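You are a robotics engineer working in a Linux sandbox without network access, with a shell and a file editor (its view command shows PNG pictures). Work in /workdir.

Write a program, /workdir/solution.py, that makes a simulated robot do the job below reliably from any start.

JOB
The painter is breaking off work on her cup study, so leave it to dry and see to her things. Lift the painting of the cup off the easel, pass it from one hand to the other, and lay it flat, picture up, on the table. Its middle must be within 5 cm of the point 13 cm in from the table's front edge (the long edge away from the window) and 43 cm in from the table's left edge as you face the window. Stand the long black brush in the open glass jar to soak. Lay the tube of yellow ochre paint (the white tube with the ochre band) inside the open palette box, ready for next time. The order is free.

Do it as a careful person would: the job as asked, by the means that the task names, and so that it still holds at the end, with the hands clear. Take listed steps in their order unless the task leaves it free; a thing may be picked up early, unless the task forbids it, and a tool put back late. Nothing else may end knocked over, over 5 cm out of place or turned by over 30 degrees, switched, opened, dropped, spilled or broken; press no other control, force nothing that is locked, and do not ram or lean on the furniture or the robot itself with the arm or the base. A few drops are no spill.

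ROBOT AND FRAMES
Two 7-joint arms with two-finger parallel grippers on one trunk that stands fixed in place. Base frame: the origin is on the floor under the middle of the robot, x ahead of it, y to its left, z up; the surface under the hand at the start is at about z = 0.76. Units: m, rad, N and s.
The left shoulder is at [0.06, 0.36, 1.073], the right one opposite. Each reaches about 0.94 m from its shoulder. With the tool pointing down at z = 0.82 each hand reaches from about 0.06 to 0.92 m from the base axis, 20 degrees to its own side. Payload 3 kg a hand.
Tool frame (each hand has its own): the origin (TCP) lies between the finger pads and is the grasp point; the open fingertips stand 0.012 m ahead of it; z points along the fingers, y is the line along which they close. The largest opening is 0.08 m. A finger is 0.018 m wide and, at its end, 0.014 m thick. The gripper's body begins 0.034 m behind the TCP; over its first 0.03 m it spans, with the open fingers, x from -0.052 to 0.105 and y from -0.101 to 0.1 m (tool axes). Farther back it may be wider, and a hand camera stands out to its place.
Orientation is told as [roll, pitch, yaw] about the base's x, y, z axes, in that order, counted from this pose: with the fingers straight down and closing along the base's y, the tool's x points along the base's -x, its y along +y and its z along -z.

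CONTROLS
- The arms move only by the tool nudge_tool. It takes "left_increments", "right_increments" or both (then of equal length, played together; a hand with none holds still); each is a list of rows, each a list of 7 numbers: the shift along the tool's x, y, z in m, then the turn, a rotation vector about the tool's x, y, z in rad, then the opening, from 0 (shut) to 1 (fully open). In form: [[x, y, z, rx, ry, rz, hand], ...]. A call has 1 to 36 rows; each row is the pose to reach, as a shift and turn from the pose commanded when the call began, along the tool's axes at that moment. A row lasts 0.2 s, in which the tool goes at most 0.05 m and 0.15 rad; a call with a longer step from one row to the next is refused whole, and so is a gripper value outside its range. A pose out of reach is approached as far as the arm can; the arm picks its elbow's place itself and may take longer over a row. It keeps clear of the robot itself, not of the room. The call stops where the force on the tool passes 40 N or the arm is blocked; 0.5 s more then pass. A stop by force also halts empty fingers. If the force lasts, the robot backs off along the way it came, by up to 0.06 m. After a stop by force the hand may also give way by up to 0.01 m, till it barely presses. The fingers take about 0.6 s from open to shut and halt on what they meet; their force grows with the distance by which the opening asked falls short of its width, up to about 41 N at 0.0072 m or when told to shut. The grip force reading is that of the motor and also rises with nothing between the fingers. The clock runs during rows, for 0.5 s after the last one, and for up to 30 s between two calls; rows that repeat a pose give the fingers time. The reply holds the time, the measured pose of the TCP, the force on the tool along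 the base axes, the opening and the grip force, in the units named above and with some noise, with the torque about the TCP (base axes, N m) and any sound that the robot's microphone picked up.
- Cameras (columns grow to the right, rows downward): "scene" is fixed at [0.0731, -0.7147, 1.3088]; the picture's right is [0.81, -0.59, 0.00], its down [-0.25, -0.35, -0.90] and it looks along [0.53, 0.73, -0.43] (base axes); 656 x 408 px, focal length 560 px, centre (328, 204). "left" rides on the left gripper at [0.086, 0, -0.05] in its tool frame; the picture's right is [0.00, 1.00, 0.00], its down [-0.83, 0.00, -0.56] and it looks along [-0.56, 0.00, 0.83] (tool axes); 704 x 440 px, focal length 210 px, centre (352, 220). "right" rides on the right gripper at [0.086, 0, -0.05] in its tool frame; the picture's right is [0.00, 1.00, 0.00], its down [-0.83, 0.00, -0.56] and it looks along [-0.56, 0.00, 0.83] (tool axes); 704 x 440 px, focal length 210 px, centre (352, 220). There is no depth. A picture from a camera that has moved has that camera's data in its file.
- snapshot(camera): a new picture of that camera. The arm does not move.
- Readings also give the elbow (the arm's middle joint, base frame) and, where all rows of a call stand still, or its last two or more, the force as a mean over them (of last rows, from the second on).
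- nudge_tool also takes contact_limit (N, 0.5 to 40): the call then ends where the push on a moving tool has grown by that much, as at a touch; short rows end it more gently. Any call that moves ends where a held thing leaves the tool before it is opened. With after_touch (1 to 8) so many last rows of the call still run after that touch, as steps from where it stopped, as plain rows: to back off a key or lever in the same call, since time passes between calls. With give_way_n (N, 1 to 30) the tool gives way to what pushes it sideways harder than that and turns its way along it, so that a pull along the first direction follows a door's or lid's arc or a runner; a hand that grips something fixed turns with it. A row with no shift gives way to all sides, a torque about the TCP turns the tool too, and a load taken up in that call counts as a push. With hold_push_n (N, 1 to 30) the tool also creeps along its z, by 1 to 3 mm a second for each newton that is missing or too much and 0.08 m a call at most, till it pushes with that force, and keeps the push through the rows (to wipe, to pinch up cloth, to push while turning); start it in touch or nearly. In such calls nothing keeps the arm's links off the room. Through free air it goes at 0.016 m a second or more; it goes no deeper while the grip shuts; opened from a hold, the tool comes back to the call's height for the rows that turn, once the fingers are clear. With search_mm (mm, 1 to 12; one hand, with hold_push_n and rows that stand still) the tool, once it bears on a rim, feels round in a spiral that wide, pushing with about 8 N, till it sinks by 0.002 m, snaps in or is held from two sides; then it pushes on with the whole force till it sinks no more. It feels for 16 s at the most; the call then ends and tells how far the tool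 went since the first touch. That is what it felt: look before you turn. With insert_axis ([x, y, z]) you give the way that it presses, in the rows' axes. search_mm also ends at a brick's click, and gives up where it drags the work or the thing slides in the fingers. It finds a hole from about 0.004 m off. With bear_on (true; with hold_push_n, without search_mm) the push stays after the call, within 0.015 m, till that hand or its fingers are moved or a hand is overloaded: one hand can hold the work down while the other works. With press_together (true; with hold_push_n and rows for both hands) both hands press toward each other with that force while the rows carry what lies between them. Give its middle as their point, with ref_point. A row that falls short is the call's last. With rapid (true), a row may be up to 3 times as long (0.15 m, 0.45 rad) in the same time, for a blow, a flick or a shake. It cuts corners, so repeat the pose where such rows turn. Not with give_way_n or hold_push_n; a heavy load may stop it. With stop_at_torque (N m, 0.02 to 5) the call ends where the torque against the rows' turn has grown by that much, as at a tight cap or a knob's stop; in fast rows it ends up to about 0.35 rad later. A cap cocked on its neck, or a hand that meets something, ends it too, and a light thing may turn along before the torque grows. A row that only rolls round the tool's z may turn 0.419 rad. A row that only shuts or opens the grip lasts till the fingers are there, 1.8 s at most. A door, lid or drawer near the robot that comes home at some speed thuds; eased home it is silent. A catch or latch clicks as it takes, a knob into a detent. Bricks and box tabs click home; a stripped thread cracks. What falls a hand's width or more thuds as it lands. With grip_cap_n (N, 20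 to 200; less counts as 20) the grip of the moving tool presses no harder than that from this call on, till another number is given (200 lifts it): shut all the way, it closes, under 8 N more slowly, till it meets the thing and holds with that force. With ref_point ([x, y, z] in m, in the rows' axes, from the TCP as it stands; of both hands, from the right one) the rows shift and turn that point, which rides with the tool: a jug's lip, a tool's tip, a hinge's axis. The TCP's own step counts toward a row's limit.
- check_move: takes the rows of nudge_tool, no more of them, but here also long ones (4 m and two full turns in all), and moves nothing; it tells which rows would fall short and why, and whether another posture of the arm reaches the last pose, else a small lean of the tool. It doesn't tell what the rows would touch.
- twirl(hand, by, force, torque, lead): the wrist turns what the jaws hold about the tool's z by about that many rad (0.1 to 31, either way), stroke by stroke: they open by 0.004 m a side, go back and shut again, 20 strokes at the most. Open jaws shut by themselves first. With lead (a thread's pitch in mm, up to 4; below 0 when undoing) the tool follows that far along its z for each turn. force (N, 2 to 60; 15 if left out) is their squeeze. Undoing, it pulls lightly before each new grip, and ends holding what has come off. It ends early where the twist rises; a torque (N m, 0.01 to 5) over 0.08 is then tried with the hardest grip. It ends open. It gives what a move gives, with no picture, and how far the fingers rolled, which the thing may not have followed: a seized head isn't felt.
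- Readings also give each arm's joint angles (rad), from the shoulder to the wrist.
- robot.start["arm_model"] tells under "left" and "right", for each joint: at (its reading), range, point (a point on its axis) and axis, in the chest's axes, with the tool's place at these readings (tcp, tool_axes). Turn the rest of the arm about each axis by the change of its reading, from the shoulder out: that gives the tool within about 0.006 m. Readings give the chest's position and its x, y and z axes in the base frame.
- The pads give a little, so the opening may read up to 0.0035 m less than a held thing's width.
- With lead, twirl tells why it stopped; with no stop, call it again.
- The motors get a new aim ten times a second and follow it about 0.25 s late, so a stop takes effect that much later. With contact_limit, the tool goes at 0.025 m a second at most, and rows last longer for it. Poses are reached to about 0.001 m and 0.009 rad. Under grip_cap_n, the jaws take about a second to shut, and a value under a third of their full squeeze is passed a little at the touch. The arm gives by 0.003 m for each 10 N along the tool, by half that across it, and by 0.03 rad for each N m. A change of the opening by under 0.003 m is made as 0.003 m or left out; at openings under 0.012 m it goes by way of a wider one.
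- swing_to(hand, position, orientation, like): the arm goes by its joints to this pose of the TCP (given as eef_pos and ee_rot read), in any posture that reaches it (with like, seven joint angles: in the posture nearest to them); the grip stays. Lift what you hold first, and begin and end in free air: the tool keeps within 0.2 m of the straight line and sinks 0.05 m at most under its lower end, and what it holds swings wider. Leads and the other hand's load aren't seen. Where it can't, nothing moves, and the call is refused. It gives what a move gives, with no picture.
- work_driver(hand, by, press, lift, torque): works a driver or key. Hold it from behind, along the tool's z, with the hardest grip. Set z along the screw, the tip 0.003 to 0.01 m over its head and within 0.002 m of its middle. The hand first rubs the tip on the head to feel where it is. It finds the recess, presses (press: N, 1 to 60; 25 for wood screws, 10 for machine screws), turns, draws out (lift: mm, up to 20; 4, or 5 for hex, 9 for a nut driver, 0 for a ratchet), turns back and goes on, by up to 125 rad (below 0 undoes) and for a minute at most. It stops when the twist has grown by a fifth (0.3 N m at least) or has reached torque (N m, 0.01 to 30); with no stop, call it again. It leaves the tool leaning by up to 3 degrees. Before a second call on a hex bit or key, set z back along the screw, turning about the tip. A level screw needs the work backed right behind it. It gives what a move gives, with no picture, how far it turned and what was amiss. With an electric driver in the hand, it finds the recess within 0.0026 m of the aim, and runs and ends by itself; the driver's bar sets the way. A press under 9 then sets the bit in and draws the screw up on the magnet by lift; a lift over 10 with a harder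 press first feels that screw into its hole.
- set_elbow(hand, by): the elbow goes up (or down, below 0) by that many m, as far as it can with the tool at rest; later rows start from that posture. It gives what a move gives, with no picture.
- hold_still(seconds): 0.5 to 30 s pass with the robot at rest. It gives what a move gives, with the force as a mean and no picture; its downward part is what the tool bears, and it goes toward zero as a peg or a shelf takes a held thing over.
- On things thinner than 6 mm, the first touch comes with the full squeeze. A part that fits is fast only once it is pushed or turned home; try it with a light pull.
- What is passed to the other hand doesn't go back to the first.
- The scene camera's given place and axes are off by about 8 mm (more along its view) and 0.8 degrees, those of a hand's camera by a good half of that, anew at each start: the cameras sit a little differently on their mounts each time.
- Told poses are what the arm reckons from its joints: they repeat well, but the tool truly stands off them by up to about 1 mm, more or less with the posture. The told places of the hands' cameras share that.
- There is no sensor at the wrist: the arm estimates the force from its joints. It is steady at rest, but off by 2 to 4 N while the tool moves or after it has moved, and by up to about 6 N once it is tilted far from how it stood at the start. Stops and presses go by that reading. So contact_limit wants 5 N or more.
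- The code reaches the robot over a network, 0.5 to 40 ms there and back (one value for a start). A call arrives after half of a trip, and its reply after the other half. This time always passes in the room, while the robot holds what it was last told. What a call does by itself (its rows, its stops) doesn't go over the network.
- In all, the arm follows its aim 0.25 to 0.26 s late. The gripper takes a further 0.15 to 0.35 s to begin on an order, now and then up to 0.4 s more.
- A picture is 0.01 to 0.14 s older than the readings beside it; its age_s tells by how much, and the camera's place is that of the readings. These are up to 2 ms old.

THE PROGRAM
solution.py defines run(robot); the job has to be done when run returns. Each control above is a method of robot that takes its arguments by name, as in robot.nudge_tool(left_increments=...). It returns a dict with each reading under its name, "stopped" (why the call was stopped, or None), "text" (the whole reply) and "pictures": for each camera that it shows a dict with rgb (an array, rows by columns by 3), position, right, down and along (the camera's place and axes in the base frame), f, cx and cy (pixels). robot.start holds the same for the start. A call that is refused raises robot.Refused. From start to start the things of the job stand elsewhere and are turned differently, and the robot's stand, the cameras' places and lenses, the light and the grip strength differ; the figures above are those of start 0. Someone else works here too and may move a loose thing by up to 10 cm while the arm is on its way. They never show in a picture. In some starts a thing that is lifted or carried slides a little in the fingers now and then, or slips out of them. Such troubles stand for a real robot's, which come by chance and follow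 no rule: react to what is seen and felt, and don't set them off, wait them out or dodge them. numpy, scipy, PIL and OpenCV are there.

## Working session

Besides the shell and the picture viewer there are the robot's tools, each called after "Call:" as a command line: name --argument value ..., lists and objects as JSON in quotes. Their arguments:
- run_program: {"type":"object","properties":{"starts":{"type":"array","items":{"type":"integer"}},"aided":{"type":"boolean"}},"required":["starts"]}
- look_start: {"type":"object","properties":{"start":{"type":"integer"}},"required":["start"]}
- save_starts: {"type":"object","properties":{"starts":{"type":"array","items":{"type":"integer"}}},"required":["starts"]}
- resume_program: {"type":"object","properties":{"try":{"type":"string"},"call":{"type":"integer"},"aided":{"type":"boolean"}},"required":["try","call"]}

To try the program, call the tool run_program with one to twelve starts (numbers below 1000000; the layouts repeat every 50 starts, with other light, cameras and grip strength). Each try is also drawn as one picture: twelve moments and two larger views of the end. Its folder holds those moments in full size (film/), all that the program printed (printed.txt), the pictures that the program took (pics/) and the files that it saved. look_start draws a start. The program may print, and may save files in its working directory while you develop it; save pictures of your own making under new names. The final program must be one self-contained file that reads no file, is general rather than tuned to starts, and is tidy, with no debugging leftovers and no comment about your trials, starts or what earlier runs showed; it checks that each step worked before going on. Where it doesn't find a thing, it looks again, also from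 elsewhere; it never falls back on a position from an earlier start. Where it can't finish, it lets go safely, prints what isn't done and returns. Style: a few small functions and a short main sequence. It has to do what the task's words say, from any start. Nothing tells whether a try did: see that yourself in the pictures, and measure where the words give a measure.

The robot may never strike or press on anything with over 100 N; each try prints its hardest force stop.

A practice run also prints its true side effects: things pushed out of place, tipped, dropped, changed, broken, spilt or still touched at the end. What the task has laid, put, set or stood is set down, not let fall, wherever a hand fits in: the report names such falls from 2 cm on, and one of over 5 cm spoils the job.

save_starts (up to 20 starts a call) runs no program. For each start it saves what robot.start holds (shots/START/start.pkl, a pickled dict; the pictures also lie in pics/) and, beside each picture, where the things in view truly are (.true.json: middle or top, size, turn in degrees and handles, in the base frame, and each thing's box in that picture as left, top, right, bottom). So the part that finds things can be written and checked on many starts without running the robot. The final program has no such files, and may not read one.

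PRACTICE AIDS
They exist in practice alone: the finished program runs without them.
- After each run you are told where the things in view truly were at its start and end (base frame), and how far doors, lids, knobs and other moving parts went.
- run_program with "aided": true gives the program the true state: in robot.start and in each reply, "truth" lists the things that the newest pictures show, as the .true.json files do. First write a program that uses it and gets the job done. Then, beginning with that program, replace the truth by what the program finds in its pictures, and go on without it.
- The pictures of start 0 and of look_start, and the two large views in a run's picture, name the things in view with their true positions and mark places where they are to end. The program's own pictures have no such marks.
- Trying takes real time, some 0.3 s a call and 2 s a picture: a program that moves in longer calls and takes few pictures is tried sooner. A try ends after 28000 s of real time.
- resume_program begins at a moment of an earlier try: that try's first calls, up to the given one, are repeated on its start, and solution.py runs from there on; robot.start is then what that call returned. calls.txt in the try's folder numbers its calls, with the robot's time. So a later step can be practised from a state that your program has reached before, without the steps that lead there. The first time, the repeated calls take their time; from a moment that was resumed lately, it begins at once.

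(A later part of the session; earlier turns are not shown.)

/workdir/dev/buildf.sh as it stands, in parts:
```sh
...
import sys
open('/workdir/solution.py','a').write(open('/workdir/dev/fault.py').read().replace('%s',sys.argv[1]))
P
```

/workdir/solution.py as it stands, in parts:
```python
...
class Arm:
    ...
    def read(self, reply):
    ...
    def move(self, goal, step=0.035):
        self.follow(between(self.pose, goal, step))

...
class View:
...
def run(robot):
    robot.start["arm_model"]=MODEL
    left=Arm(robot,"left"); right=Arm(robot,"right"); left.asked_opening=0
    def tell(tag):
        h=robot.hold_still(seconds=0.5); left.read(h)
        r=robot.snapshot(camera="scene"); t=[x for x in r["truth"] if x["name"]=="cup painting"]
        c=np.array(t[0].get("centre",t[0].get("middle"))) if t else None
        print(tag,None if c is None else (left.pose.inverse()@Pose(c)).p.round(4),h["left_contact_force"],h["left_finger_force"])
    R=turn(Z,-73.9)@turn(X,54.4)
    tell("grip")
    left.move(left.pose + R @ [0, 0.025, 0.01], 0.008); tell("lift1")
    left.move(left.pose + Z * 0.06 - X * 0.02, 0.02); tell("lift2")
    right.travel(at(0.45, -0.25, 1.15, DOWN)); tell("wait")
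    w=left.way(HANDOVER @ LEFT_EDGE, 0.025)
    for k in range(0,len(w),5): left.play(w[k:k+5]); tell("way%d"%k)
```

```bash
cd /workdir; python - <<'E'
s=open('/workdir/solution.py').read()
a=s.index('    tell("grip")')
s=s[:a]+'''    for k in range(6): left.move(left.pose + R @ [0, 0.01, 0.002], 0.005); tell("up%d"%k)
    for k in range(5): left.move(left.pose + Z * 0.015 - X * 0.005, 0.02); tell("out%d"%k)
'''
s=s.replace('print(tag,None','print(tag,c,t[0].get("yaw",t[0].get("turn")),None')
open('/workdir/solution.py','w').write(s)
E
```

```text
(no output)
```

Call:
resume_program --try "030_start3648" --call 72 --aided true

```text
start 3648: the program ran to its end; ended at 110 s after 33 calls; force stops 0; side effects: canvas is still touched; canvas doesn't lie flat; picture: runs/032_start3648/film.png
truly, at the start (base frame, m): cup painting middle [0.718, 0.072, 0.86], turned -74.0 degrees; table front edge top [0.33, -0.2, 0.76], turned -90.0 degrees; long black flat brush middle [0.286, -0.18, 0.764], turned -45.0 degrees; wash jar top [0.477, 0.397, 0.764], turned 49.0 degrees; tube of yellow ochre paint middle [0.8, -0.327, 0.767], turned -90.0 degrees; palette top [0.594, -0.263, 0.764], turned -91.0 degrees; varnish spray button middle [0.485, 0.585, 0.917], slid to -0.0 (shut 0.0, open 0.003); can of picture varnish middle [0.485, 0.585, 0.834], turned -90.0 degrees; brush wash jar middle [0.477, 0.397, 0.806], turned 49.0 degrees; palette box middle [0.594, -0.263, 0.777], turned -91.0 degrees; remote number nine key middle [0.52, -0.084, 0.78], slid to -0.0 (shut 0.0, open 0.001); blob of brown paint middle [0.609, -0.127, 0.773], slid to -0.0 (shut 0.0, open 0.002); blob of crimson paint middle [0.667, -0.234, 0.772], slid to -0.0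 (shut 0.0, open 0.002); blob of orange paint middle [0.676, -0.207, 0.776], slid to -0.0 (shut 0.0, open 0.002); blob of yellow ochre paint middle [0.656, -0.325, 0.773], slid to -0.0 (shut 0.0, open 0.002); remote number eight key middle [0.52, -0.071, 0.78], slid to -0.0 (shut 0.0, open 0.001)
truly, at the end (base frame, m): cup painting middle [0.716, 0.079, 0.991], turned -73.0 degrees; table front edge top [0.33, -0.2, 0.76], turned -90.0 degrees; long black flat brush middle [0.286, -0.18, 0.764], turned -45.0 degrees; wash jar top [0.477, 0.397, 0.764], turned 49.0 degrees; tube of yellow ochre paint middle [0.8, -0.327, 0.767], turned -90.0 degrees; palette top [0.594, -0.263, 0.764], turned -91.0 degrees; table easel middle [0.724, 0.075, 0.842], turned -74.0 degrees; remote red power key middle [0.646, -0.058, 0.78], slid to -0.0 (shut 0.0, open 0.001); black paint rag middle [0.592, 0.057, 0.766], its own corners [[0.498, 0.184, 0.761], [0.53, -0.051, 0.762], [0.695, -0.055, 0.761], [0.656, 0.146, 0.769]], 71% lying open; television remote middle [0.569, -0.071, 0.77], turned -90.0 degrees; blob of blue paint middle [0.658, -0.128, 0.774], slid to -0.0 (shut 0.0, open 0.002); blob of brown paint middle [0.609, -0.127, 0.773], slid to -0.0 (shut 0.0, open 0.002); white coffee cup middle [0.89, -0.013, 0.798], turned -90.0 degrees; blob of violet paint middle [0.688, -0.165, 0.774], slid to -0.0 (shut 0.0, open 0.002); sheet of cream drawing paper middle [0.87, 0.0, 0.76], its own corners [[0.724, 0.189, 0.76], [0.725, -0.188, 0.76], [1.015, -0.188, 0.76], [1.015, 0.189, 0.76]], 100% lying open; eraser middle [0.485, 0.25, 0.766], turned -80.0 degrees
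truly, parts that move: varnish spray button slides from 0 (shut) to 3 (open) mm: -0 at the start, -0 to -0 on the way, -0 at the end; remote number nine key slides from 0 (shut) to 1 (open) mm: -0 at the start, -0 to -0 on the way, -0 at the end; blob of brown paint slides from 0 (shut) to 2 (open) mm: -0 at the start, -0 to -0 on the way, -0 at the end; blob of crimson paint slides from 0 (shut) to 2 (open) mm: -0 at the start, -0 to -0 on the way, -0 at the end; blob of orange paint slides from 0 (shut) to 2 (open) mm: -0 at the start, -0 to -0 on the way, -0 at the end; blob of yellow ochre paint slides from 0 (shut) to 2 (open) mm: -0 at the start, -0 to -0 on the way, -0 at the end; remote number eight key slides from 0 (shut) to 1 (open) mm: -0 at the start, -0 to -0 on the way, -0 at the end; remote red power key slides from 0 (shut) to 1 (open) mm: -0 at the start, -0 to -0 on the way, -0 at the end
up0 [0.72  0.073 0.87 ] -73.0 [-5.91e-02 -1.00e-04  1.10e-01] [0.2, 3.3, -0.2] 22.9
up1 [0.724 0.074 0.879] -73.0 [-0.0595 -0.0002  0.1105] [-0.1, 4.1, -0.4] 23.1
up2 [0.728 0.075 0.888] -73.0 [-0.0595 -0.0005  0.1101] [1.5, 4.1, -1.0] 22.7
up3 [0.732 0.077 0.897] -73.0 [-0.0597 -0.0002  0.1095] [-0.4, 3.1, 0.0] 22.8
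up4 [0.736 0.078 0.906] -73.0 [-0.0597 -0.0009  0.1096] [0.9, 4.4, 0.4] 22.9
up5 [0.741 0.078 0.916] -73.0 [-0.0592 -0.0006  0.1106] [-0.9, 4.6, -1.3] 22.8
out0 [0.736 0.079 0.931] -73.0 [-0.0596 -0.0005  0.11  ] [-0.4, 5.2, 1.1] 23.3
out1 [0.731 0.078 0.946] -73.0 [-0.0592 -0.0005  0.1102] [2.2, 3.6, 0.0] 22.5
out2 [0.726 0.079 0.961] -73.0 [-0.0593 -0.0002  0.1101] [1.9, 4.1, 0.2] 23.3
out3 [0.721 0.079 0.976] -73.0 [-0.0593 -0.0008  0.1098] [-0.2, 5.1, -0.6] 22.4
out4 [0.716 0.079 0.991] -73.0 [-0.0594 -0.0003  0.1099] [-0.5, 4.5, 0.2] 22.7
```

```bash
cd /workdir; cat dev/build.sh; cat dev/p3.py
```

```text
cd /workdir
if [ "$1" = final ]; then cat dev/p1.py dev/p2.py dev/p3.py > solution.py; else cat dev/p1.py dev/p2.py dev/p3.py dev/harness.py > solution.py; fi
python -c "import ast;ast.parse(open('solution.py').read())" && wc -l solution.py


# ---------------------------------------------------------------- the table

def survey(left, right):
    """Calibrates the hand cameras on what lies on the table, and finds the table's front left corner."""
    middle = [((0.58, 0.04, 1.10), (0.58, -0.12), -70), ((0.38, -0.12, 1.10), (0.56, -0.14), 0),
              ((0.50, -0.20, 1.08), (0.55, -0.12), 50)]
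    tours = [(left, [((0.30, 0.45, 1.18), (0.40, 0.45), 0), ((0.58, 0.50, 1.18), (0.58, 0.40), -90), *middle]),
             (right, [((0.27, -0.25, 1.12), (0.36, -0.25), 0), *middle, ((0.62, -0.36, 1.10), (0.66, -0.24), 110)])]
    left.park()
    right.park()
    groups = []
    for arm, tour in tours:
        groups.append([arm.view(eye, (*target, TABLE), ahead) for eye, target, ahead in tour])
        arm.park()
    left.seat, right.seat = calibrate(groups)
    corner = CORNER, at(0.3, 0.7, TABLE), [0.2, 0.25, 0, 0, 0, 10], 0.15, 20000
    elsewhere = [((0.25, 0.60, 1.20), (0.28, 0.60), 0), ((0.45, 0.50, 1.20), (0.40, 0.50), -90),
                 ((0.30, 0.30, 1.20), (0.30, 0.40), 60)]
    return need(find(groups[0][:2] + groups[1][:2], *corner) or search(left, elsewhere, *corner),
                "the table was not found")


def find_box(arm):
    viewpoints = [((0.38, -0.25, 1.12), (0.60, -0.25), 0), ((0.55, -0.22, 1.12), (0.70, -0.25), 0),
                  ((0.58, 0.04, 1.10), (0.62, -0.15), -70), ((0.60, -0.36, 1.10), (0.68, -0.24), 60)]
    return need(search(arm, viewpoints, BOX, at(0.6, -0.25, BOX_FLOOR), [0.3, 0.3, 0, 0, 0, 180], 0.45, 60000),
                "the palette box was not found")


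def box_clearance(points, box):
    """How far points keep from the palette box's walls and from the paint on its floor."""
    local = (points - box.p) @ box.R
    outside = np.max(np.abs(local[:, :2]) - [0.1675, 0.125], axis=1)
    walls = np.maximum(np.abs(outside + 0.0025) - 0.0025, local[:, 2] - 0.025)
    return np.minimum(walls, np.maximum(outside, local[:, 2] - 0.015)).min()


# ---------------------------------------------------------------- the painting

LEFT_EDGE = at(-0.105, 0.068, 0, turn(Z, -5) @ frame(X, Z))  # grips, in the painting's frame
RIGHT_EDGE = at(0.098, 0, 0, frame(-X, Z))
RIGHT_RIM = RIGHT_EDGE.back(0.019)
HANDOVER = at(0.46, 0.08, 0.97, turn(Z, -68))


def find_on_easel(arm):
    viewpoints = [((0.45, -0.15, 1.14), (0.85, 0.1), 25), ((0.45, 0.10, 1.14), (0.88, 0.12), 0),
                  ((0.38, -0.05, 1.20), (0.75, 0.1), 10), ((0.55, -0.05, 1.18), (0.85, 0.15), 30)]
    facing = at(0.78, 0.12, 0.86, turn(Z, -85) @ turn(X, 55))
    return need(search(arm, viewpoints, PAINTING, facing, [0.2, 0.12, 0.17, 15, 20, 20], 0.78, 200000),
                "the painting was not found on the easel")


def lift_painting(left, right, painting):
    """The left hand takes the painting off the easel by its edge while the right one watches."""
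    def seen():
        return need(find([right.look()], PAINTING, painting, [0.02, 0.02, 0.02, 8, 8, 8], 0.78),
                    "the painting is not where it was seen")

    right.aim(painting.p + painting.R @ [0.03, 0, 0.22] + Z * 0.1, painting.p)
    painting = seen()
    beside = (painting @ LEFT_EDGE).back(0.06)
    left.travel(beside + Z * 0.13)
    left.jaws(0.044)
    left.move(beside + Z * 0.04)
    left.settle(beside, 0.01)
    painting = seen()
    grip = painting @ LEFT_EDGE + painting.R[:, 2] * 0.001
    left.settle(grip.back(0.04), 0.004)
    left.settle(grip, 0.004)
    left.grasp(0.002, 0.007)
    left.move(left.pose + painting.R @ [0, 0.025, 0.01], 0.008)
    left.move(left.pose + Z * 0.06 - X * 0.02, 0.02)


def held_painting(view, arm, edge):
    """The painting as it is seen in a hand, where it may have slid or turned between the pads."""
    return find([view], PAINTING, arm.pose @ edge.inverse(), [0.025, 0.03, 0, 0, 0, 35], 0.6, 20000, about=edge.p)


def pass_painting(left, right):
    """Holds the painting out flat and takes it over with the right hand."""
    right.travel(at(0.45, -0.25, 1.15, DOWN))
    left.travel(HANDOVER @ LEFT_EDGE, 0.025)
    views = (right.view(HANDOVER.p + HANDOVER.R @ [0.15, side, 0.25], HANDOVER.p) for side in (0, 0.06, -0.06))
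    painting = first((held_painting(view, left, LEFT_EDGE) for view in views), "the painting was not seen in the hand")
    grip = painting @ RIGHT_EDGE
    right.travel(grip.back(0.09) + Z * 0.1)
    right.move(grip.back(0.06))
    right.move(grip, 0.015)
    right.grasp(0.002, 0.007, put_back=False)
    left.jaws(0.06)
    left.move(left.pose.back(0.07))
    left.move(Pose(left.pose.p + Z * 0.12 + Y * 0.05, turn(left.pose.R[:, 2], 40) @ left.pose.R))


def leaning(goal, tilt, gap):
    """The painting tilted up about its far edge, which is so far above its place."""
    return goal @ at(-0.12, 0, gap, turn(Y, -tilt)) @ at(0.121, 0, 0)


def prop_painting(left, right, goal):
    """Stands the painting on its far edge and grips it anew at the very rim, while the left hand watches."""
    def seen():
        return held_painting(left.look(), right, RIGHT_EDGE) or right.pose @ RIGHT_EDGE.inverse()

    left.aim(goal.p + [0.03, 0.30, 0.36], goal.p + Z * 0.05)
    right.travel(leaning(goal, 60, 0.04) @ RIGHT_EDGE, 0.025)
    right.move(leaning(goal, 60, 0.02) @ seen().inverse() @ right.pose, 0.01)
    right.feel(leaning(goal, 60, -0.003) @ seen().inverse() @ right.pose)
    right.jaws(0.012)
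    right.move(seen() @ RIGHT_RIM, 0.005)
    right.grasp(0.002, 0.007, put_back=False)


def lower_painting(arm, goal):
    """Tips the painting down by its rim, then opens the hand and lets it slide off the lower finger."""
    arm.follow([leaning(goal, tilt, 0.003) @ RIGHT_RIM for tilt in np.linspace(60, 24, 13)])
    for opening in (0.03, 0.055, 0.08):
        arm.jaws(opening)
    fingertip = goal @ at(0.12, 0, 0.012, turn(Y, -50) @ RIGHT_RIM.R)
    arm.play(between(arm.pose, fingertip @ at(0, 0.04, -0.012), 0.006))
    arm.move(arm.pose + goal.R[:, 0] * 0.02, 0.005)
    arm.move(arm.pose + goal.R[:, 0] * 0.03 + Z * 0.15)


def dry_painting(left, right, corner):
    goal = corner @ at(0.13, -0.43, 0, turn(Z, -90))
    lift_painting(left, right, find_on_easel(right))
    pass_painting(left, right)
    prop_painting(left, right, goal)
    lower_painting(right, goal)
    painting = find([left.look()], PAINTING, goal + Z * 0.002, [0.12, 0.12, 0, 0, 0, 45], 0.65, 30000)
    need(painting and np.linalg.norm(painting.p - goal.p) < 0.04, "the painting does not lie in its place")


# ---------------------------------------------------------------- the brush

BRUSH_MIDDLE, BRUSH_HEIGHT = X * 0.1525, 0.005
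DIPPING_GRIP = 0.215  # from the tip
JAR_FLOOR, JAR_RING = TABLE + 0.004, TABLE + 0.077


def find_jar(arm):
    viewpoints = [((0.58, 0.50, 1.18), (0.60, 0.40), -90), ((0.50, 0.40, 1.16), (0.64, 0.40), 0),
                  ((0.62, 0.55, 1.15), (0.62, 0.52), -60), ((0.58, 0.25, 1.15), (0.62, 0.25), -20)]
    jar = search(arm, viewpoints, JAR, at(0.62, 0.38, JAR_RING), [0.3, 0.35, 0, 0, 0, 0], 0.33, 80000)
    arm.park()
    return need(jar, "the jar was not found")


def see_jar(view, jar):
    return need(find([view], JAR, jar, [0.13, 0.13, 0, 0, 0, 0], 0.33, 20000), "the jar is not where it was seen")


def find_brush(left, right, corner):
    """Looks for the brush along the front of the table, first on the right and then on the left."""
    on_right = [((0.25, -0.25, 1.14), (0.32, -0.25), 0), ((0.38, -0.12, 1.14), (0.42, -0.14), 0),
                ((0.45, -0.05, 1.12), (0.42, -0.2), -70), ((0.40, -0.40, 1.12), (0.40, -0.25), 80)]
    on_left = [((0.35, 0.15, 1.18), (0.45, 0.15), 0), ((0.40, 0.40, 1.18), (0.50, 0.40), 0),
               ((0.55, 0.45, 1.18), (0.55, 0.35), -70)]
    for arm, viewpoints, middle, span in ((right, on_right, (0.15, -0.92), (0.16, 0.33)),
                                          (left, on_left, (0.25, -0.42), (0.27, 0.35))):
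        guess = corner @ (at(*middle, BRUSH_HEIGHT) - BRUSH_MIDDLE)
        brush = search(arm, viewpoints, LYING_BRUSH, guess, [*span, 0, 0, 0, 180], 0.72, 300000, about=BRUSH_MIDDLE)
        arm.park()
        if brush:
            return brush
    raise Trouble("the brush was not found")


def brush_grips(arm, brush, box, jar):
    """Grips on the brush that keep off the box and the jar, each with a cost and whether it is fit for dipping."""
    for along, side, tilt in itertools.product((DIPPING_GRIP, 0.15, 0.09, 0.045, 0.26), (1, -1), (0, 20, -20)):
        grip = brush @ at(along, 0, 0.0085 + abs(tilt) * 1e-4, frame(-Z, side * Y) @ turn(Y, tilt))
        dipping = (arm.name, along, tilt) == ("left", DIPPING_GRIP, 0)
        slack = min(*arm.slack(grip), arm.posture(grip)[0][3] - 0.7)
        crowded = arm.name == "left" and np.linalg.norm((grip.back(0.15).p - SHOULDER["right"])[:2]) < 0.23
        hand = hand_points(0.035) @ grip.R.T + grip.p
        clear = box_clearance(hand, box) > 0.006 and np.linalg.norm((hand - jar.p)[:, :2], axis=1).min() > 0.05
        if slack > (0.03 if dipping else -0.12) and clear and not crowded:
            yield 2 * abs(along - 0.15) + abs(tilt) / 100 - min(slack, 0.4) - 2 * dipping, arm, grip, dipping


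def choose_brush_grip(arms, brush, box, jar):
    options = cheapest(option for arm in arms for option in brush_grips(arm, brush, box, jar))
    return first(((arm, grip, dipping) for arm, grip, dipping in options if arm.reaches_by(grip + Z * 0.1, grip)),
                 "no hand reaches the brush")


def pick_brush(arm, grip, brush):
    """Picks the brush off the table. Gives the hold: its pose in the tool's frame."""
    along = brush.inverse() @ grip
    arm.jaws(0.035)
    arm.travel(grip + Z * 0.1)
    brush = find([arm.look()], LYING_BRUSH, brush, [0.002, 0.015, 0, 0, 0, 4], 0.52, least=0.3, about=along.p)
    grip = need(brush, "the brush is not where it was seen") @ along
    arm.settle(grip + Z * 0.045, 0.004)
    arm.settle(grip, 0.004)
    arm.grasp(0.002, 0.013)
    hold = arm.pose.inverse() @ brush
    arm.move(arm.pose + Z * 0.06, 0.012)
    return hold


def lay_brush_within_reach(arm, hold, corner):
    """Lays the brush along the front of the table, where the left hand can take it for dipping."""
    places = [corner @ at(0.09, -0.76, BRUSH_HEIGHT, turn(Z, way)) @ Pose(-BRUSH_MIDDLE) @ hold.inverse()
              for way in (90, -90)]
    place = max(places, key=lambda pose: min(arm.slack(pose)))
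    arm.travel(place + Z * 0.06, 0.025)
    arm.settle(place, 0.02)
    arm.jaws(0.035)
    arm.park()


def dipped(jar, ahead, height, lean=12, aside=0):
    """The brush with its tip so high over the jar's floor, and its handle leaning ahead, away from the hand."""
    across = np.cross(Z, ahead)
    return Pose(np.r_[jar.p[:2], JAR_FLOOR + height] - ahead * aside, turn(across, lean) @ np.c_[Z, across, -ahead])


def dip_brush(left, right, hold, jar, ahead):
    """Aims the bristles at the jar's mouth by the right hand's camera and lowers them to its floor. Gives the jar."""
    for _ in range(5):
        view = right.look()
        jar = see_jar(view, jar)
        brush = find([view], UPRIGHT_BRUSH, left.pose @ hold, [0.05, 0, 0.006, 0, 35, 0], 0.68, 20000,
                     least=0.6, about=hold.inverse().p)
        hold = left.pose.inverse() @ need(brush, "the brush was not seen in the hand")
        if np.linalg.norm(brush.p - dipped(jar, ahead, 0.125).p) > 0.012:
            left.move(dipped(jar, ahead, 0.125) @ hold.inverse(), 0.015)
            continue
        for stage in ((0.125,), (0.08,), (0.02, 18, 0.012), (-0.01, 18, 0.014)):
            if left.feel(dipped(jar, ahead, *stage) @ hold.inverse(), 0.008):
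                break
        if (left.pose @ hold).p[2] < JAR_FLOOR + 0.02 and see_jar(right.look(), jar).off(jar) < 0.015:
            return jar
        left.move(dipped(jar, ahead, 0.14) @ hold.inverse(), 0.01)
    raise Trouble("the brush did not go into the jar")


def stand_brush(left, right, hold, jar):
    """Turns the brush upright over the jar, dips it, lets go and sees that it stands."""
    ahead = turn(Z, heading(jar.p - SHOULDER["left"]) - 50) @ X
    closing = turn(Z, -30) @ (dipped(jar, ahead, 0, 0) @ hold.inverse()).R[:, 1]
    left.move(left.pose + Z * 0.18, 0.025)
    left.travel(at(0.5, 0.5, 1.16, frame(-Z, closing)), 0.03)
    before = right.view(jar.p - turn(Z, 100) @ ahead * 0.22 + Z * 0.227, jar.p + Z * 0.085)
    jar = see_jar(before, jar)
    left.travel(dipped(jar, ahead, 0.165) @ hold.inverse(), 0.025)
    jar = dip_brush(left, right, hold, jar, ahead)
    left.jaws(0.03)
    left.move(left.pose.back(0.05), 0.015)
    left.move(left.pose - ahead * 0.05 + Z * 0.12)
    change = right.look()
    change.tone -= before.tone
    need(find([change], STANDING_BRUSH, dipped(jar, ahead, 0, 25, 0.025), [0.01, 0, 0.02, 0, 25, 0], 0.3, least=0.7),
         "the brush was not seen standing in the jar")


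def soak_brush(left, right, corner):
    jar = find_jar(left)
    for _ in range(3):
        box = find_box(right)
        brush = find_brush(left, right, corner)
        arm, grip, dipping = choose_brush_grip((left, right), brush, box, jar)
        hold = pick_brush(arm, grip, brush)
        if dipping:
            return stand_brush(left, right, hold, jar)
        lay_brush_within_reach(arm, hold, corner)
    raise Trouble("the left hand does not reach the brush")


# ---------------------------------------------------------------- the tube

TUBE_BAND, TUBE_CAP = (0.022, 0.025), (0.053, 0.015)  # how far from the middle, how wide


def find_tube(arm, corner):
    """Looks round the palette box from close above, as its walls can hide the tube from the front."""
    zone = corner @ at(0.45, -0.95, 0.007)
    spots = zone.p + [(0.14, 0, 0), (0.1, -0.08, 0), (0, 0.05, 0), (-0.12, -0.03, 0)]
    views = (arm.view(spot + [-0.13, 0, 0.25], spot) for spot in spots)
    return first((find([view], TUBE, zone, [0.3, 0.16, 0, 0, 0, 180], 0.73, 300000) for view in views),
                 "the tube was not found")


def tube_grips(arm, tube, box):
    """Pinches of the tube that keep the hand off the table and the box, each with a cost, its opening and its hold."""
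    pinches = ([(*TUBE_BAND, skew, 0) for skew in range(-55, 56, 5)]
               + [(*TUBE_CAP, 0, aside) for aside in (0, 0.005, -0.005)])
    slants = list(itertools.product(range(-45, 46, 5), range(-15, 16, 5), (1, -1)))
    for (along, width, skew, aside), (tilt, lean, side) in itertools.product(pinches, slants):
        pinched = tube @ at(along - abs(skew) * 2e-4, aside, 0.004, turn(Z, skew))
        R = tube.R @ turn(X, lean) @ turn(Z, skew) @ frame(-Z, side * Y) @ turn(Y, tilt)
        opening = min((width + 0.018 * abs(pinched.R[:, 0] @ tube.R[:, 1])) / np.cos(np.radians(skew)) + 0.011, 0.08)
        grip, hand = Pose(pinched.p, R).back(0.007), hand_points(opening) @ R.T
        grip += Z * max(TABLE + 0.002 - grip.p[2] - hand[:, 2].min(), 0)
        overreach, clearance = arm.stretch(grip) - LONGEST, box_clearance(hand + grip.p, box)
        if R[2, 0] > -0.27 and grip.p[2] < TABLE + 0.024 and overreach < 0.003 and clearance > -0.002:
            cost = abs(skew) / 60 + abs(tilt) / 80 + abs(lean) / 30 + along * 40 + abs(aside) * 50
            cost += max(0.007 - clearance, 0) * 300 + max(overreach + 0.008, 0) * 60
            yield cost, grip, opening, grip.inverse() @ pinched @ at(-along, 0, -0.004)


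def pick_tube(arm, tube, box):
    """Pinches the tube from the sides, as squarely as the arm can, and lifts it. Gives the hold on it."""
    for grip, opening, hold in cheapest(tube_grips(arm, tube, box))[:60]:
        hover = grip.back(0.055) + Z * 0.025
        if arm.slack(grip)[6] > 0.15 and arm.reaches_by(hover, grip.back(0.004)):
            break
    else:
        raise Trouble("no grip on the tube is within reach")
    arm.travel(hover)
    arm.jaws(opening)
    seen = find([arm.look()], TUBE, tube, [0.012, 0.012, 0, 0, 0, 10], 0.55, least=0.6)
    grip += (need(seen, "the tube is not where it was seen").p - tube.p) / 2
    arm.move(grip + Z * 0.04, 0.015)
    arm.settle(grip, 0.007)
    arm.grasp(0.009, 0.04, force=20)
    arm.move(arm.pose + Z * 0.055 - X * 0.005, 0.012)
    return hold


def lay_tube(left, right, hold, box):
    """Sets the tube down on a part of the box's floor that is free of paint blobs. Gives its place."""
    for _ in range(3):
        place = Pose((box @ at(0.025, -0.035, 0.006)).p, (right.pose @ hold).R)
        right.move(place @ hold.inverse() + Z * 0.045, 0.025)
        seen = find([left.look()], BOX, box, [0.12, 0.12, 0, 0, 0, 35], 0.4, 20000)
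        if not seen or seen.off(box) < 0.015:
            break
        box = seen
    right.settle(place @ hold.inverse(), 0.018)
    right.jaws(right.opening + 0.02)
    right.move(right.pose + Z * 0.15)
    return place


def stow_tube(left, right, corner):
    box = find_box(right)
    tube = find_tube(right, corner)
    left.aim(box.p + [-0.05, 0.33, 0.32], box.p)
    place = lay_tube(left, right, pick_tube(right, tube, box), box)
    views = (right.view(place.p + [back, 0, 0.3], place.p) for back in (-0.05, -0.13))
    first((find([view], BOXED_TUBE, place, [0.04, 0.04, 0, 0, 0, 45], 0.62) for view in views),
          "the tube was not seen in the box")


# ---------------------------------------------------------------- the job

def let_go(arm):
    """Puts back or sets down what a hand holds, and draws the hand away."""
    if arm.holding:
        if arm.taken_at and arm.pose.off(arm.taken_at) > 0.1:
            arm.travel(arm.taken_at + Z * 0.08, 0.025)
        arm.feel(arm.taken_at or arm.pose + Z * (TABLE - arm.pose.p[2]))
    if arm.pose.p[2] < 1.0:
        arm.jaws(arm.opening + 0.015)
        arm.play(between(arm.pose, arm.pose.back(0.06), 0.015))
    arm.park()
    arm.jaws(0.08)


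def attempt(task, step, arms, *arguments):
    """Tries a step up to three times, clearing the hands after each try."""
    failures, reasons = (Trouble, arms[0].robot.Refused), []
    for tries in range(1, 4):
        try:
            result = step(*arms, *arguments)
        except failures as trouble:
            reasons.append(str(trouble))
        for arm in sorted(arms[::-1], key=lambda arm: arm.holding):
            try:
                let_go(arm)
            except failures as trouble:
                print(f"The {arm.name} hand could not be cleared: {trouble}")
        if len(reasons) < tries:
            return result
    print(f"Not done: {task} ({'; '.join(dict.fromkeys(reasons))})")


def run(robot):
    arms = Arm(robot, "left"), Arm(robot, "right")
    corner = attempt("the whole job", survey, arms)
    if corner:
        attempt("laying the painting on the table", dry_painting, arms, corner)
        attempt("standing the brush in the jar", soak_brush, arms, corner)
        attempt("laying the tube in the palette box", stow_tube, arms, corner)
```

```bash
cd /workdir; cat dev/p1.py; cat /tmp/u8.py; cat /tmp/u5.py; cat dev/tr.sh
```

```text
"""Lays the cup painting out to dry, stands the black brush in the jar and puts the ochre tube in the palette box."""
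import itertools
import warnings
from typing import NamedTuple

import cv2
import numpy as np
from scipy.optimize import least_squares
from scipy.spatial.transform import Rotation as Rot

warnings.filterwarnings("ignore", message="Gimbal lock")

X, Y, Z = LEVEL = np.eye(3)
DOWN = np.diag([-1.0, 1.0, -1.0])
TABLE = 0.76
BOX_FLOOR = TABLE + 0.01
LONGEST = 0.716  # from the shoulder to the wrist of a straight arm
CAMERA = np.array([0.086, 0.0, -0.05])  # in the tool's frame
SHOULDER = {"left": np.array([0.06, 0.36, 1.073]), "right": np.array([0.06, -0.36, 1.073])}
PARKED = {"left": np.array([0.42, 0.45, 1.10]), "right": np.array([0.36, -0.60, 1.10])}
ELBOW_UP = [0.0, -0.4, 0.0, 2.5, 0.0, 1.1, 0.0]


class Trouble(Exception):
    """A step did not work."""


def need(result, trouble):
    if not result:
        raise Trouble(trouble)
    return result


def first(results, trouble):
    return need(next(filter(None, results), None), trouble)


def cheapest(options):
    """Options that begin with a cost, in its order and without it."""
    return [option[1:] for option in sorted(options, key=lambda option: option[0])]


# ---------------------------------------------------------------- geometry

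class Pose(NamedTuple):
    p: np.ndarray
    R: np.ndarray = LEVEL

    def __matmul__(self, other):
        return Pose(self.p + self.R @ other.p, self.R @ other.R)

    def __add__(self, shift):
        return Pose(self.p + shift, self.R)

    def __sub__(self, shift):
        return Pose(self.p - shift, self.R)

    def inverse(self):
        return Pose(-self.R.T @ self.p, self.R.T)

    def back(self, distance):
        return Pose(self.p - self.R[:, 2] * distance, self.R)

    def off(self, other):
        """Distance between two poses, with a turn counted at a lever of 0.1 m."""
        return np.linalg.norm(self.p - other.p) + 0.1 * Rot.from_matrix(self.R.T @ other.R).magnitude()


def at(x, y, z, R=LEVEL):
    return Pose(np.array([x, y, z], float), R)


def unit(v):
    return np.asarray(v, float) / np.linalg.norm(v)


def turn(axis, degrees):
    return cv2.Rodrigues(unit(axis) * np.radians(degrees))[0]


def heading(v):
    return np.degrees(np.arctan2(v[1], v[0]))


def frame(z, y):
    """Tool axes with the fingers along z, closing as nearly as possible along y."""
    z = unit(z)
    y = unit(y - z * (y @ z))
    return np.c_[np.cross(y, z), y, z]


def between(a, b, step, turns=0):
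    """Poses along the straight way from a to b, with so many whole turns of roll added."""
    D = a.R.T @ b.R
    roll = np.arctan2(D[1, 0] - D[0, 1], D[0, 0] + D[1, 1])
    lean = Rot.from_matrix(D @ Rot.from_rotvec(-roll * Z).as_matrix()).as_rotvec()
    roll += 2 * np.pi * turns
    angle = np.hypot(roll, np.linalg.norm(lean))
    n = np.ceil(max(np.linalg.norm(b.p - a.p) / step, angle / min(0.12, 5 * step), 1))
    return [Pose(a.p + (b.p - a.p) * s, a.R @ (Rot.from_rotvec(lean * s) * Rot.from_rotvec(roll * s * Z)).as_matrix())
            for s in np.arange(1, n + 1) / n]


# ---------------------------------------------------------------- arms

def hand_points(opening):
    """Points on the fingers, the gripper's body and its camera, in the tool's frame."""
    fingers = [(x, side * (opening / 2 + y), z) for side in (1, -1) for x in (0.009, -0.009)
               for z, thickness in ((0.012, 0.014), (-0.008, 0.014), (-0.03, 0.026)) for y in (0, thickness)]
    body = [(x, y, -0.034) for y in np.linspace(-0.1, 0.1, 41) for x in (0.02, -0.02)]
    back = (-0.04, -0.036), (-0.052, -0.036), (-0.052, -0.05)
    camera = (0.09, -0.043), (0.072, -0.06), (0.1, -0.058), (0.108, -0.073)
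    return np.array(fingers + body + [(x, y, z) for y in (-0.015, 0, 0.015) for x, z in back + camera])


class Arm:
    """One arm with its gripper and camera. A move that fails, or the loss of what it holds, raises Trouble."""

    def __init__(self, robot, name):
        self.robot, self.name = robot, name
        self.model = {key: np.array(value) for key, value in robot.start["arm_model"][name].items()}
        self.chest = np.array(robot.start["chest position"])
        self.seat = np.zeros(6)
        self.asked_opening = 0.08
        self.holding, self.taken_at = False, None
        self.read(robot.start)

    def read(self, reply):
        self.pose = Pose(np.array(reply[self.name + "_eef_pos"]),
                         Rot.from_euler("xyz", reply[self.name + "_ee_rot"]).as_matrix() @ DOWN)
        self.q = np.array(reply[self.name + "_joint angles"])
        self.opening = reply[self.name + "_opening"]
        if self.holding and (self.opening < 0.0015 or "left the tool" in str(reply["stopped"])):
            self.holding = False
            raise Trouble(f"it slipped from the {self.name} hand")
        return reply["stopped"]

    def forward(self, q):
        """The tool's pose at these joint angles, and a point on each joint's axis and its direction."""
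        link, points, axes = Pose(self.chest), [], []
        for point, axis, angle in zip(self.model["point"], self.model["axis"], q - self.model["at"]):
            points.append(link.p + link.R @ point)
            axes.append(link.R @ axis)
            spin = turn(axis, np.degrees(angle))
            link = link @ Pose(point - spin @ point, spin)
        return link @ Pose(self.model["tcp"], self.model["tool_axes"].T), np.array(points), np.array(axes)

    def posture(self, goal):
        """Joint angles at a pose with the elbow up, and the whole turns of roll that keep the last joint in range."""
        q = self.q
        for aim in between(self.pose, goal, 0.04) + [goal] * 8:
            for _ in range(2):
                tool, points, axes = self.forward(q)
                miss = np.r_[aim.p - tool.p, 0.3 * cv2.Rodrigues(aim.R @ tool.R.T)[0].ravel(), -0.03 * q[2]]
                J = np.r_[np.cross(axes, tool.p - points).T, 0.3 * axes.T, 0.03 * np.eye(7)[2:3]]
                q = q + np.linalg.solve(J.T @ J + 2e-3 * np.eye(7), J.T @ miss)
        over = np.round((q[6] - self.model["range"][6].mean()) / (2 * np.pi))
        q[6] -= 2 * np.pi * over
        return q, -over * np.sign(axes[6] @ goal.R[:, 2])

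    def slack(self, goal):
        """How far each joint is from its nearer limit at a pose."""
        q, (low, high) = self.posture(goal)[0], self.model["range"].T
        return np.minimum(q - low, high - q)

    def stretch(self, pose):
        """The distance from the shoulder to the wrist at a pose."""
        wrist = pose.back(0.207).p - SHOULDER[self.name]
        along = wrist @ pose.R[:, 2]
        return np.hypot(along, np.sqrt(wrist @ wrist - along ** 2) - 0.088)

    def way(self, goal, step=0.04):
        return between(self.pose, goal, step, self.posture(goal)[1])

    def rows(self, poses):
        rows, last = [], np.zeros(3)
        for shift, spin in (self.pose.inverse() @ pose for pose in poses):
            spin = Rot.from_matrix(spin).as_rotvec()
            last = spin - 2 * np.pi * unit(spin) if spin @ last < -1 else spin
            rows.append([*shift, *last, self.asked_opening / 0.08])
        return {self.name + "_increments": np.round(rows, 5).tolist()}

    def reaches(self, poses):
        thinned = poses[::-(len(poses) // 36 + 1)][::-1]
        return "would fall short" not in self.robot.check_move(**self.rows(thinned))["text"]

    def reaches_by(self, hover, goal):
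        return self.reaches(self.way(hover) + between(hover, goal, 0.035))

    def play(self, poses, **options):
        """Goes through the poses; tells whether it was stopped."""
        return any(self.read(self.robot.nudge_tool(**self.rows(poses[k:k + 24]), **options))
                   for k in range(0, len(poses), 24))

    def follow(self, poses, within=0.012):
        need(not self.play(poses) and self.pose.off(poses[-1]) < within, f"the {self.name} hand stopped short")

    def move(self, goal, step=0.035):
        self.follow(between(self.pose, goal, step))

    def feel(self, goal, step=0.005):
        """Moves slowly until it gets there or touches something; tells whether it touched."""
        return self.play(between(self.pose, goal, step), contact_limit=8)

    def settle(self, goal, early):
        """Feels its way to a pose, and allows a touch only so early."""
        self.feel(goal)
        need(np.linalg.norm(self.pose.p - goal.p) < early, f"the {self.name} hand met something")

    def swing(self, goal, like):
        reply = self.robot.swing_to(hand=self.name, position=goal.p.tolist(), like=list(map(float, like)),
                                    orientation=Rot.from_matrix(goal.R @ DOWN).as_euler("xyz").tolist())
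        need(not self.read(reply), f"the {self.name} arm was stopped")

    def travel(self, goal, step=0.04, within=0.012):
        """A long move through free air: straight where the arm can, else by its joints."""
        way = self.way(goal, step)
        if self.reaches(way):
            return self.follow(way, within)
        self.rise(1.0)
        self.swing(goal + Z * max(1.0 - goal.p[2], 0), self.posture(goal)[0])
        self.follow(between(self.pose, goal, step), within)

    def rise(self, height):
        inward = (SHOULDER[self.name] - self.pose.p) * [1, 1, 0]
        if self.pose.p[2] < height:
            self.play(between(self.pose, self.pose + (Z + 0.2 * inward) * (height - self.pose.p[2]), 0.035))

    def park(self):
        home = Pose(PARKED[self.name], DOWN)
        if self.pose.off(home) > 0.01:
            self.rise(1.06)
            try:
                self.swing(home, ELBOW_UP)
            except self.robot.Refused:
                self.play(self.way(home), contact_limit=10)
                self.swing(home, ELBOW_UP)

    def jaws(self, opening, **options):
        self.asked_opening, self.holding = min(opening, 0.08), False
        return self.play([self.pose] * 3, **options)

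    def grasp(self, thinnest, thickest, force=200, put_back=True):
        """Shuts the jaws on a thing of about this width; put_back is whether it can be left here again."""
        if self.jaws(0, grip_cap_n=force):
            self.play([self.pose.back(0.001)] * 3)
        if not thinnest < self.opening < thickest:
            self.jaws(self.opening + 0.02)
            raise Trouble(f"the {self.name} hand missed its grip")
        self.holding, self.taken_at = True, self.pose if put_back else None

    def look(self):
        self.read(self.robot.hold_still(seconds=0.5))
        return View(self.robot.snapshot(camera=self.name)["pictures"][self.name], self.seat)

    def aim(self, eye, target, ahead=None):
        """Takes the camera to eye, with target in the part of the picture that the fingers leave free."""
        sight = unit(np.subtract(target, eye))
        across = unit(np.cross(sight, turn(Z, heading(sight) if ahead is None else ahead) @ -X))
        R = frame(turn(across, 15) @ sight, across)
        pose = Pose(eye - R @ CAMERA, R)
        if self.stretch(pose) > LONGEST - 0.02:
            return self.aim(eye + 0.01 * unit((SHOULDER[self.name] - eye) * [1, 1, 0]), target, ahead)
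        self.travel(pose, within=0.1)

    def view(self, eye, target, ahead=None):
        self.aim(eye, target, ahead)
        return self.look()
exec(open('/workdir/dev/dump.py').read().split("if __name__")[0])
for f in sorted(glob.glob('/workdir/runs/0[23]*/dump.pkl')):
    D=pickle.load(open(f,'rb')); run=f.split('/')[-2]
    for g in D['finds']:
        if g['name']=='PAINTING' and g['who'].startswith('pass'):
            d=Pose(*g['guess']).inverse()@Pose(*g['found']); a=ypr(d.R)[2]
            if abs(a)>2: print(run,'turn',a,'shift at grip',((d@LEFT_EDGE).p-LEFT_EDGE.p)[:2])
exec(open('/workdir/dev/dump.py').read().split("if __name__")[0])
rows=[]
for f in sorted(glob.glob('/workdir/runs/'+sys.argv[1]+'/dump.pkl')):
    D=pickle.load(open(f,'rb')); run=f.split('/')[-2]; L=int(run.split('start')[1])%50; T=truth(L); o={}
    first=lambda n:next((Pose(*g['found']) for g in D['finds'] if g['name']==n and g['score']>g['enough']),None)
    for n,k,off in(('LYING_BRUSH','long black flat brush',BRUSH_MIDDLE),('TUBE','tube of yellow ochre paint',0*X),('PAINTING','cup painting',0*X),('JAR','wash jar',0*X),('BOX','palette',0*X)):
        p=first(n)
        if p is not None and k in T: o[n]=np.linalg.norm(((p@Pose(off)).p-np.array(T[k].get('centre',T[k].get('top'))))[:2])
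    slide=[Pose(*g['found']).off(Pose(*g['guess'])) for g in D['finds'] if g['name']=='PAINTING' and g['who'].startswith(('pass','lay'))]
    bs=[Pose(*g['found']).off(Pose(*g['guess'])) for g in D['finds'] if g['name']=='UPRIGHT_BRUSH']
    big={k:round(v,3) for k,v in o.items() if v>.006}
    if big or max(slide+[0])>.012 or max(bs+[0])>.012: print(run,big,np.round(slide,3),np.round(bs,3))
cd /workdir; for d in runs/$1*; do echo "== $d"; grep -E "TROUBLE|STOP|SWING| NO |!" $d/log.txt | grep -v "stand_brush.*changed by as much" | cut -c1-170; done
```

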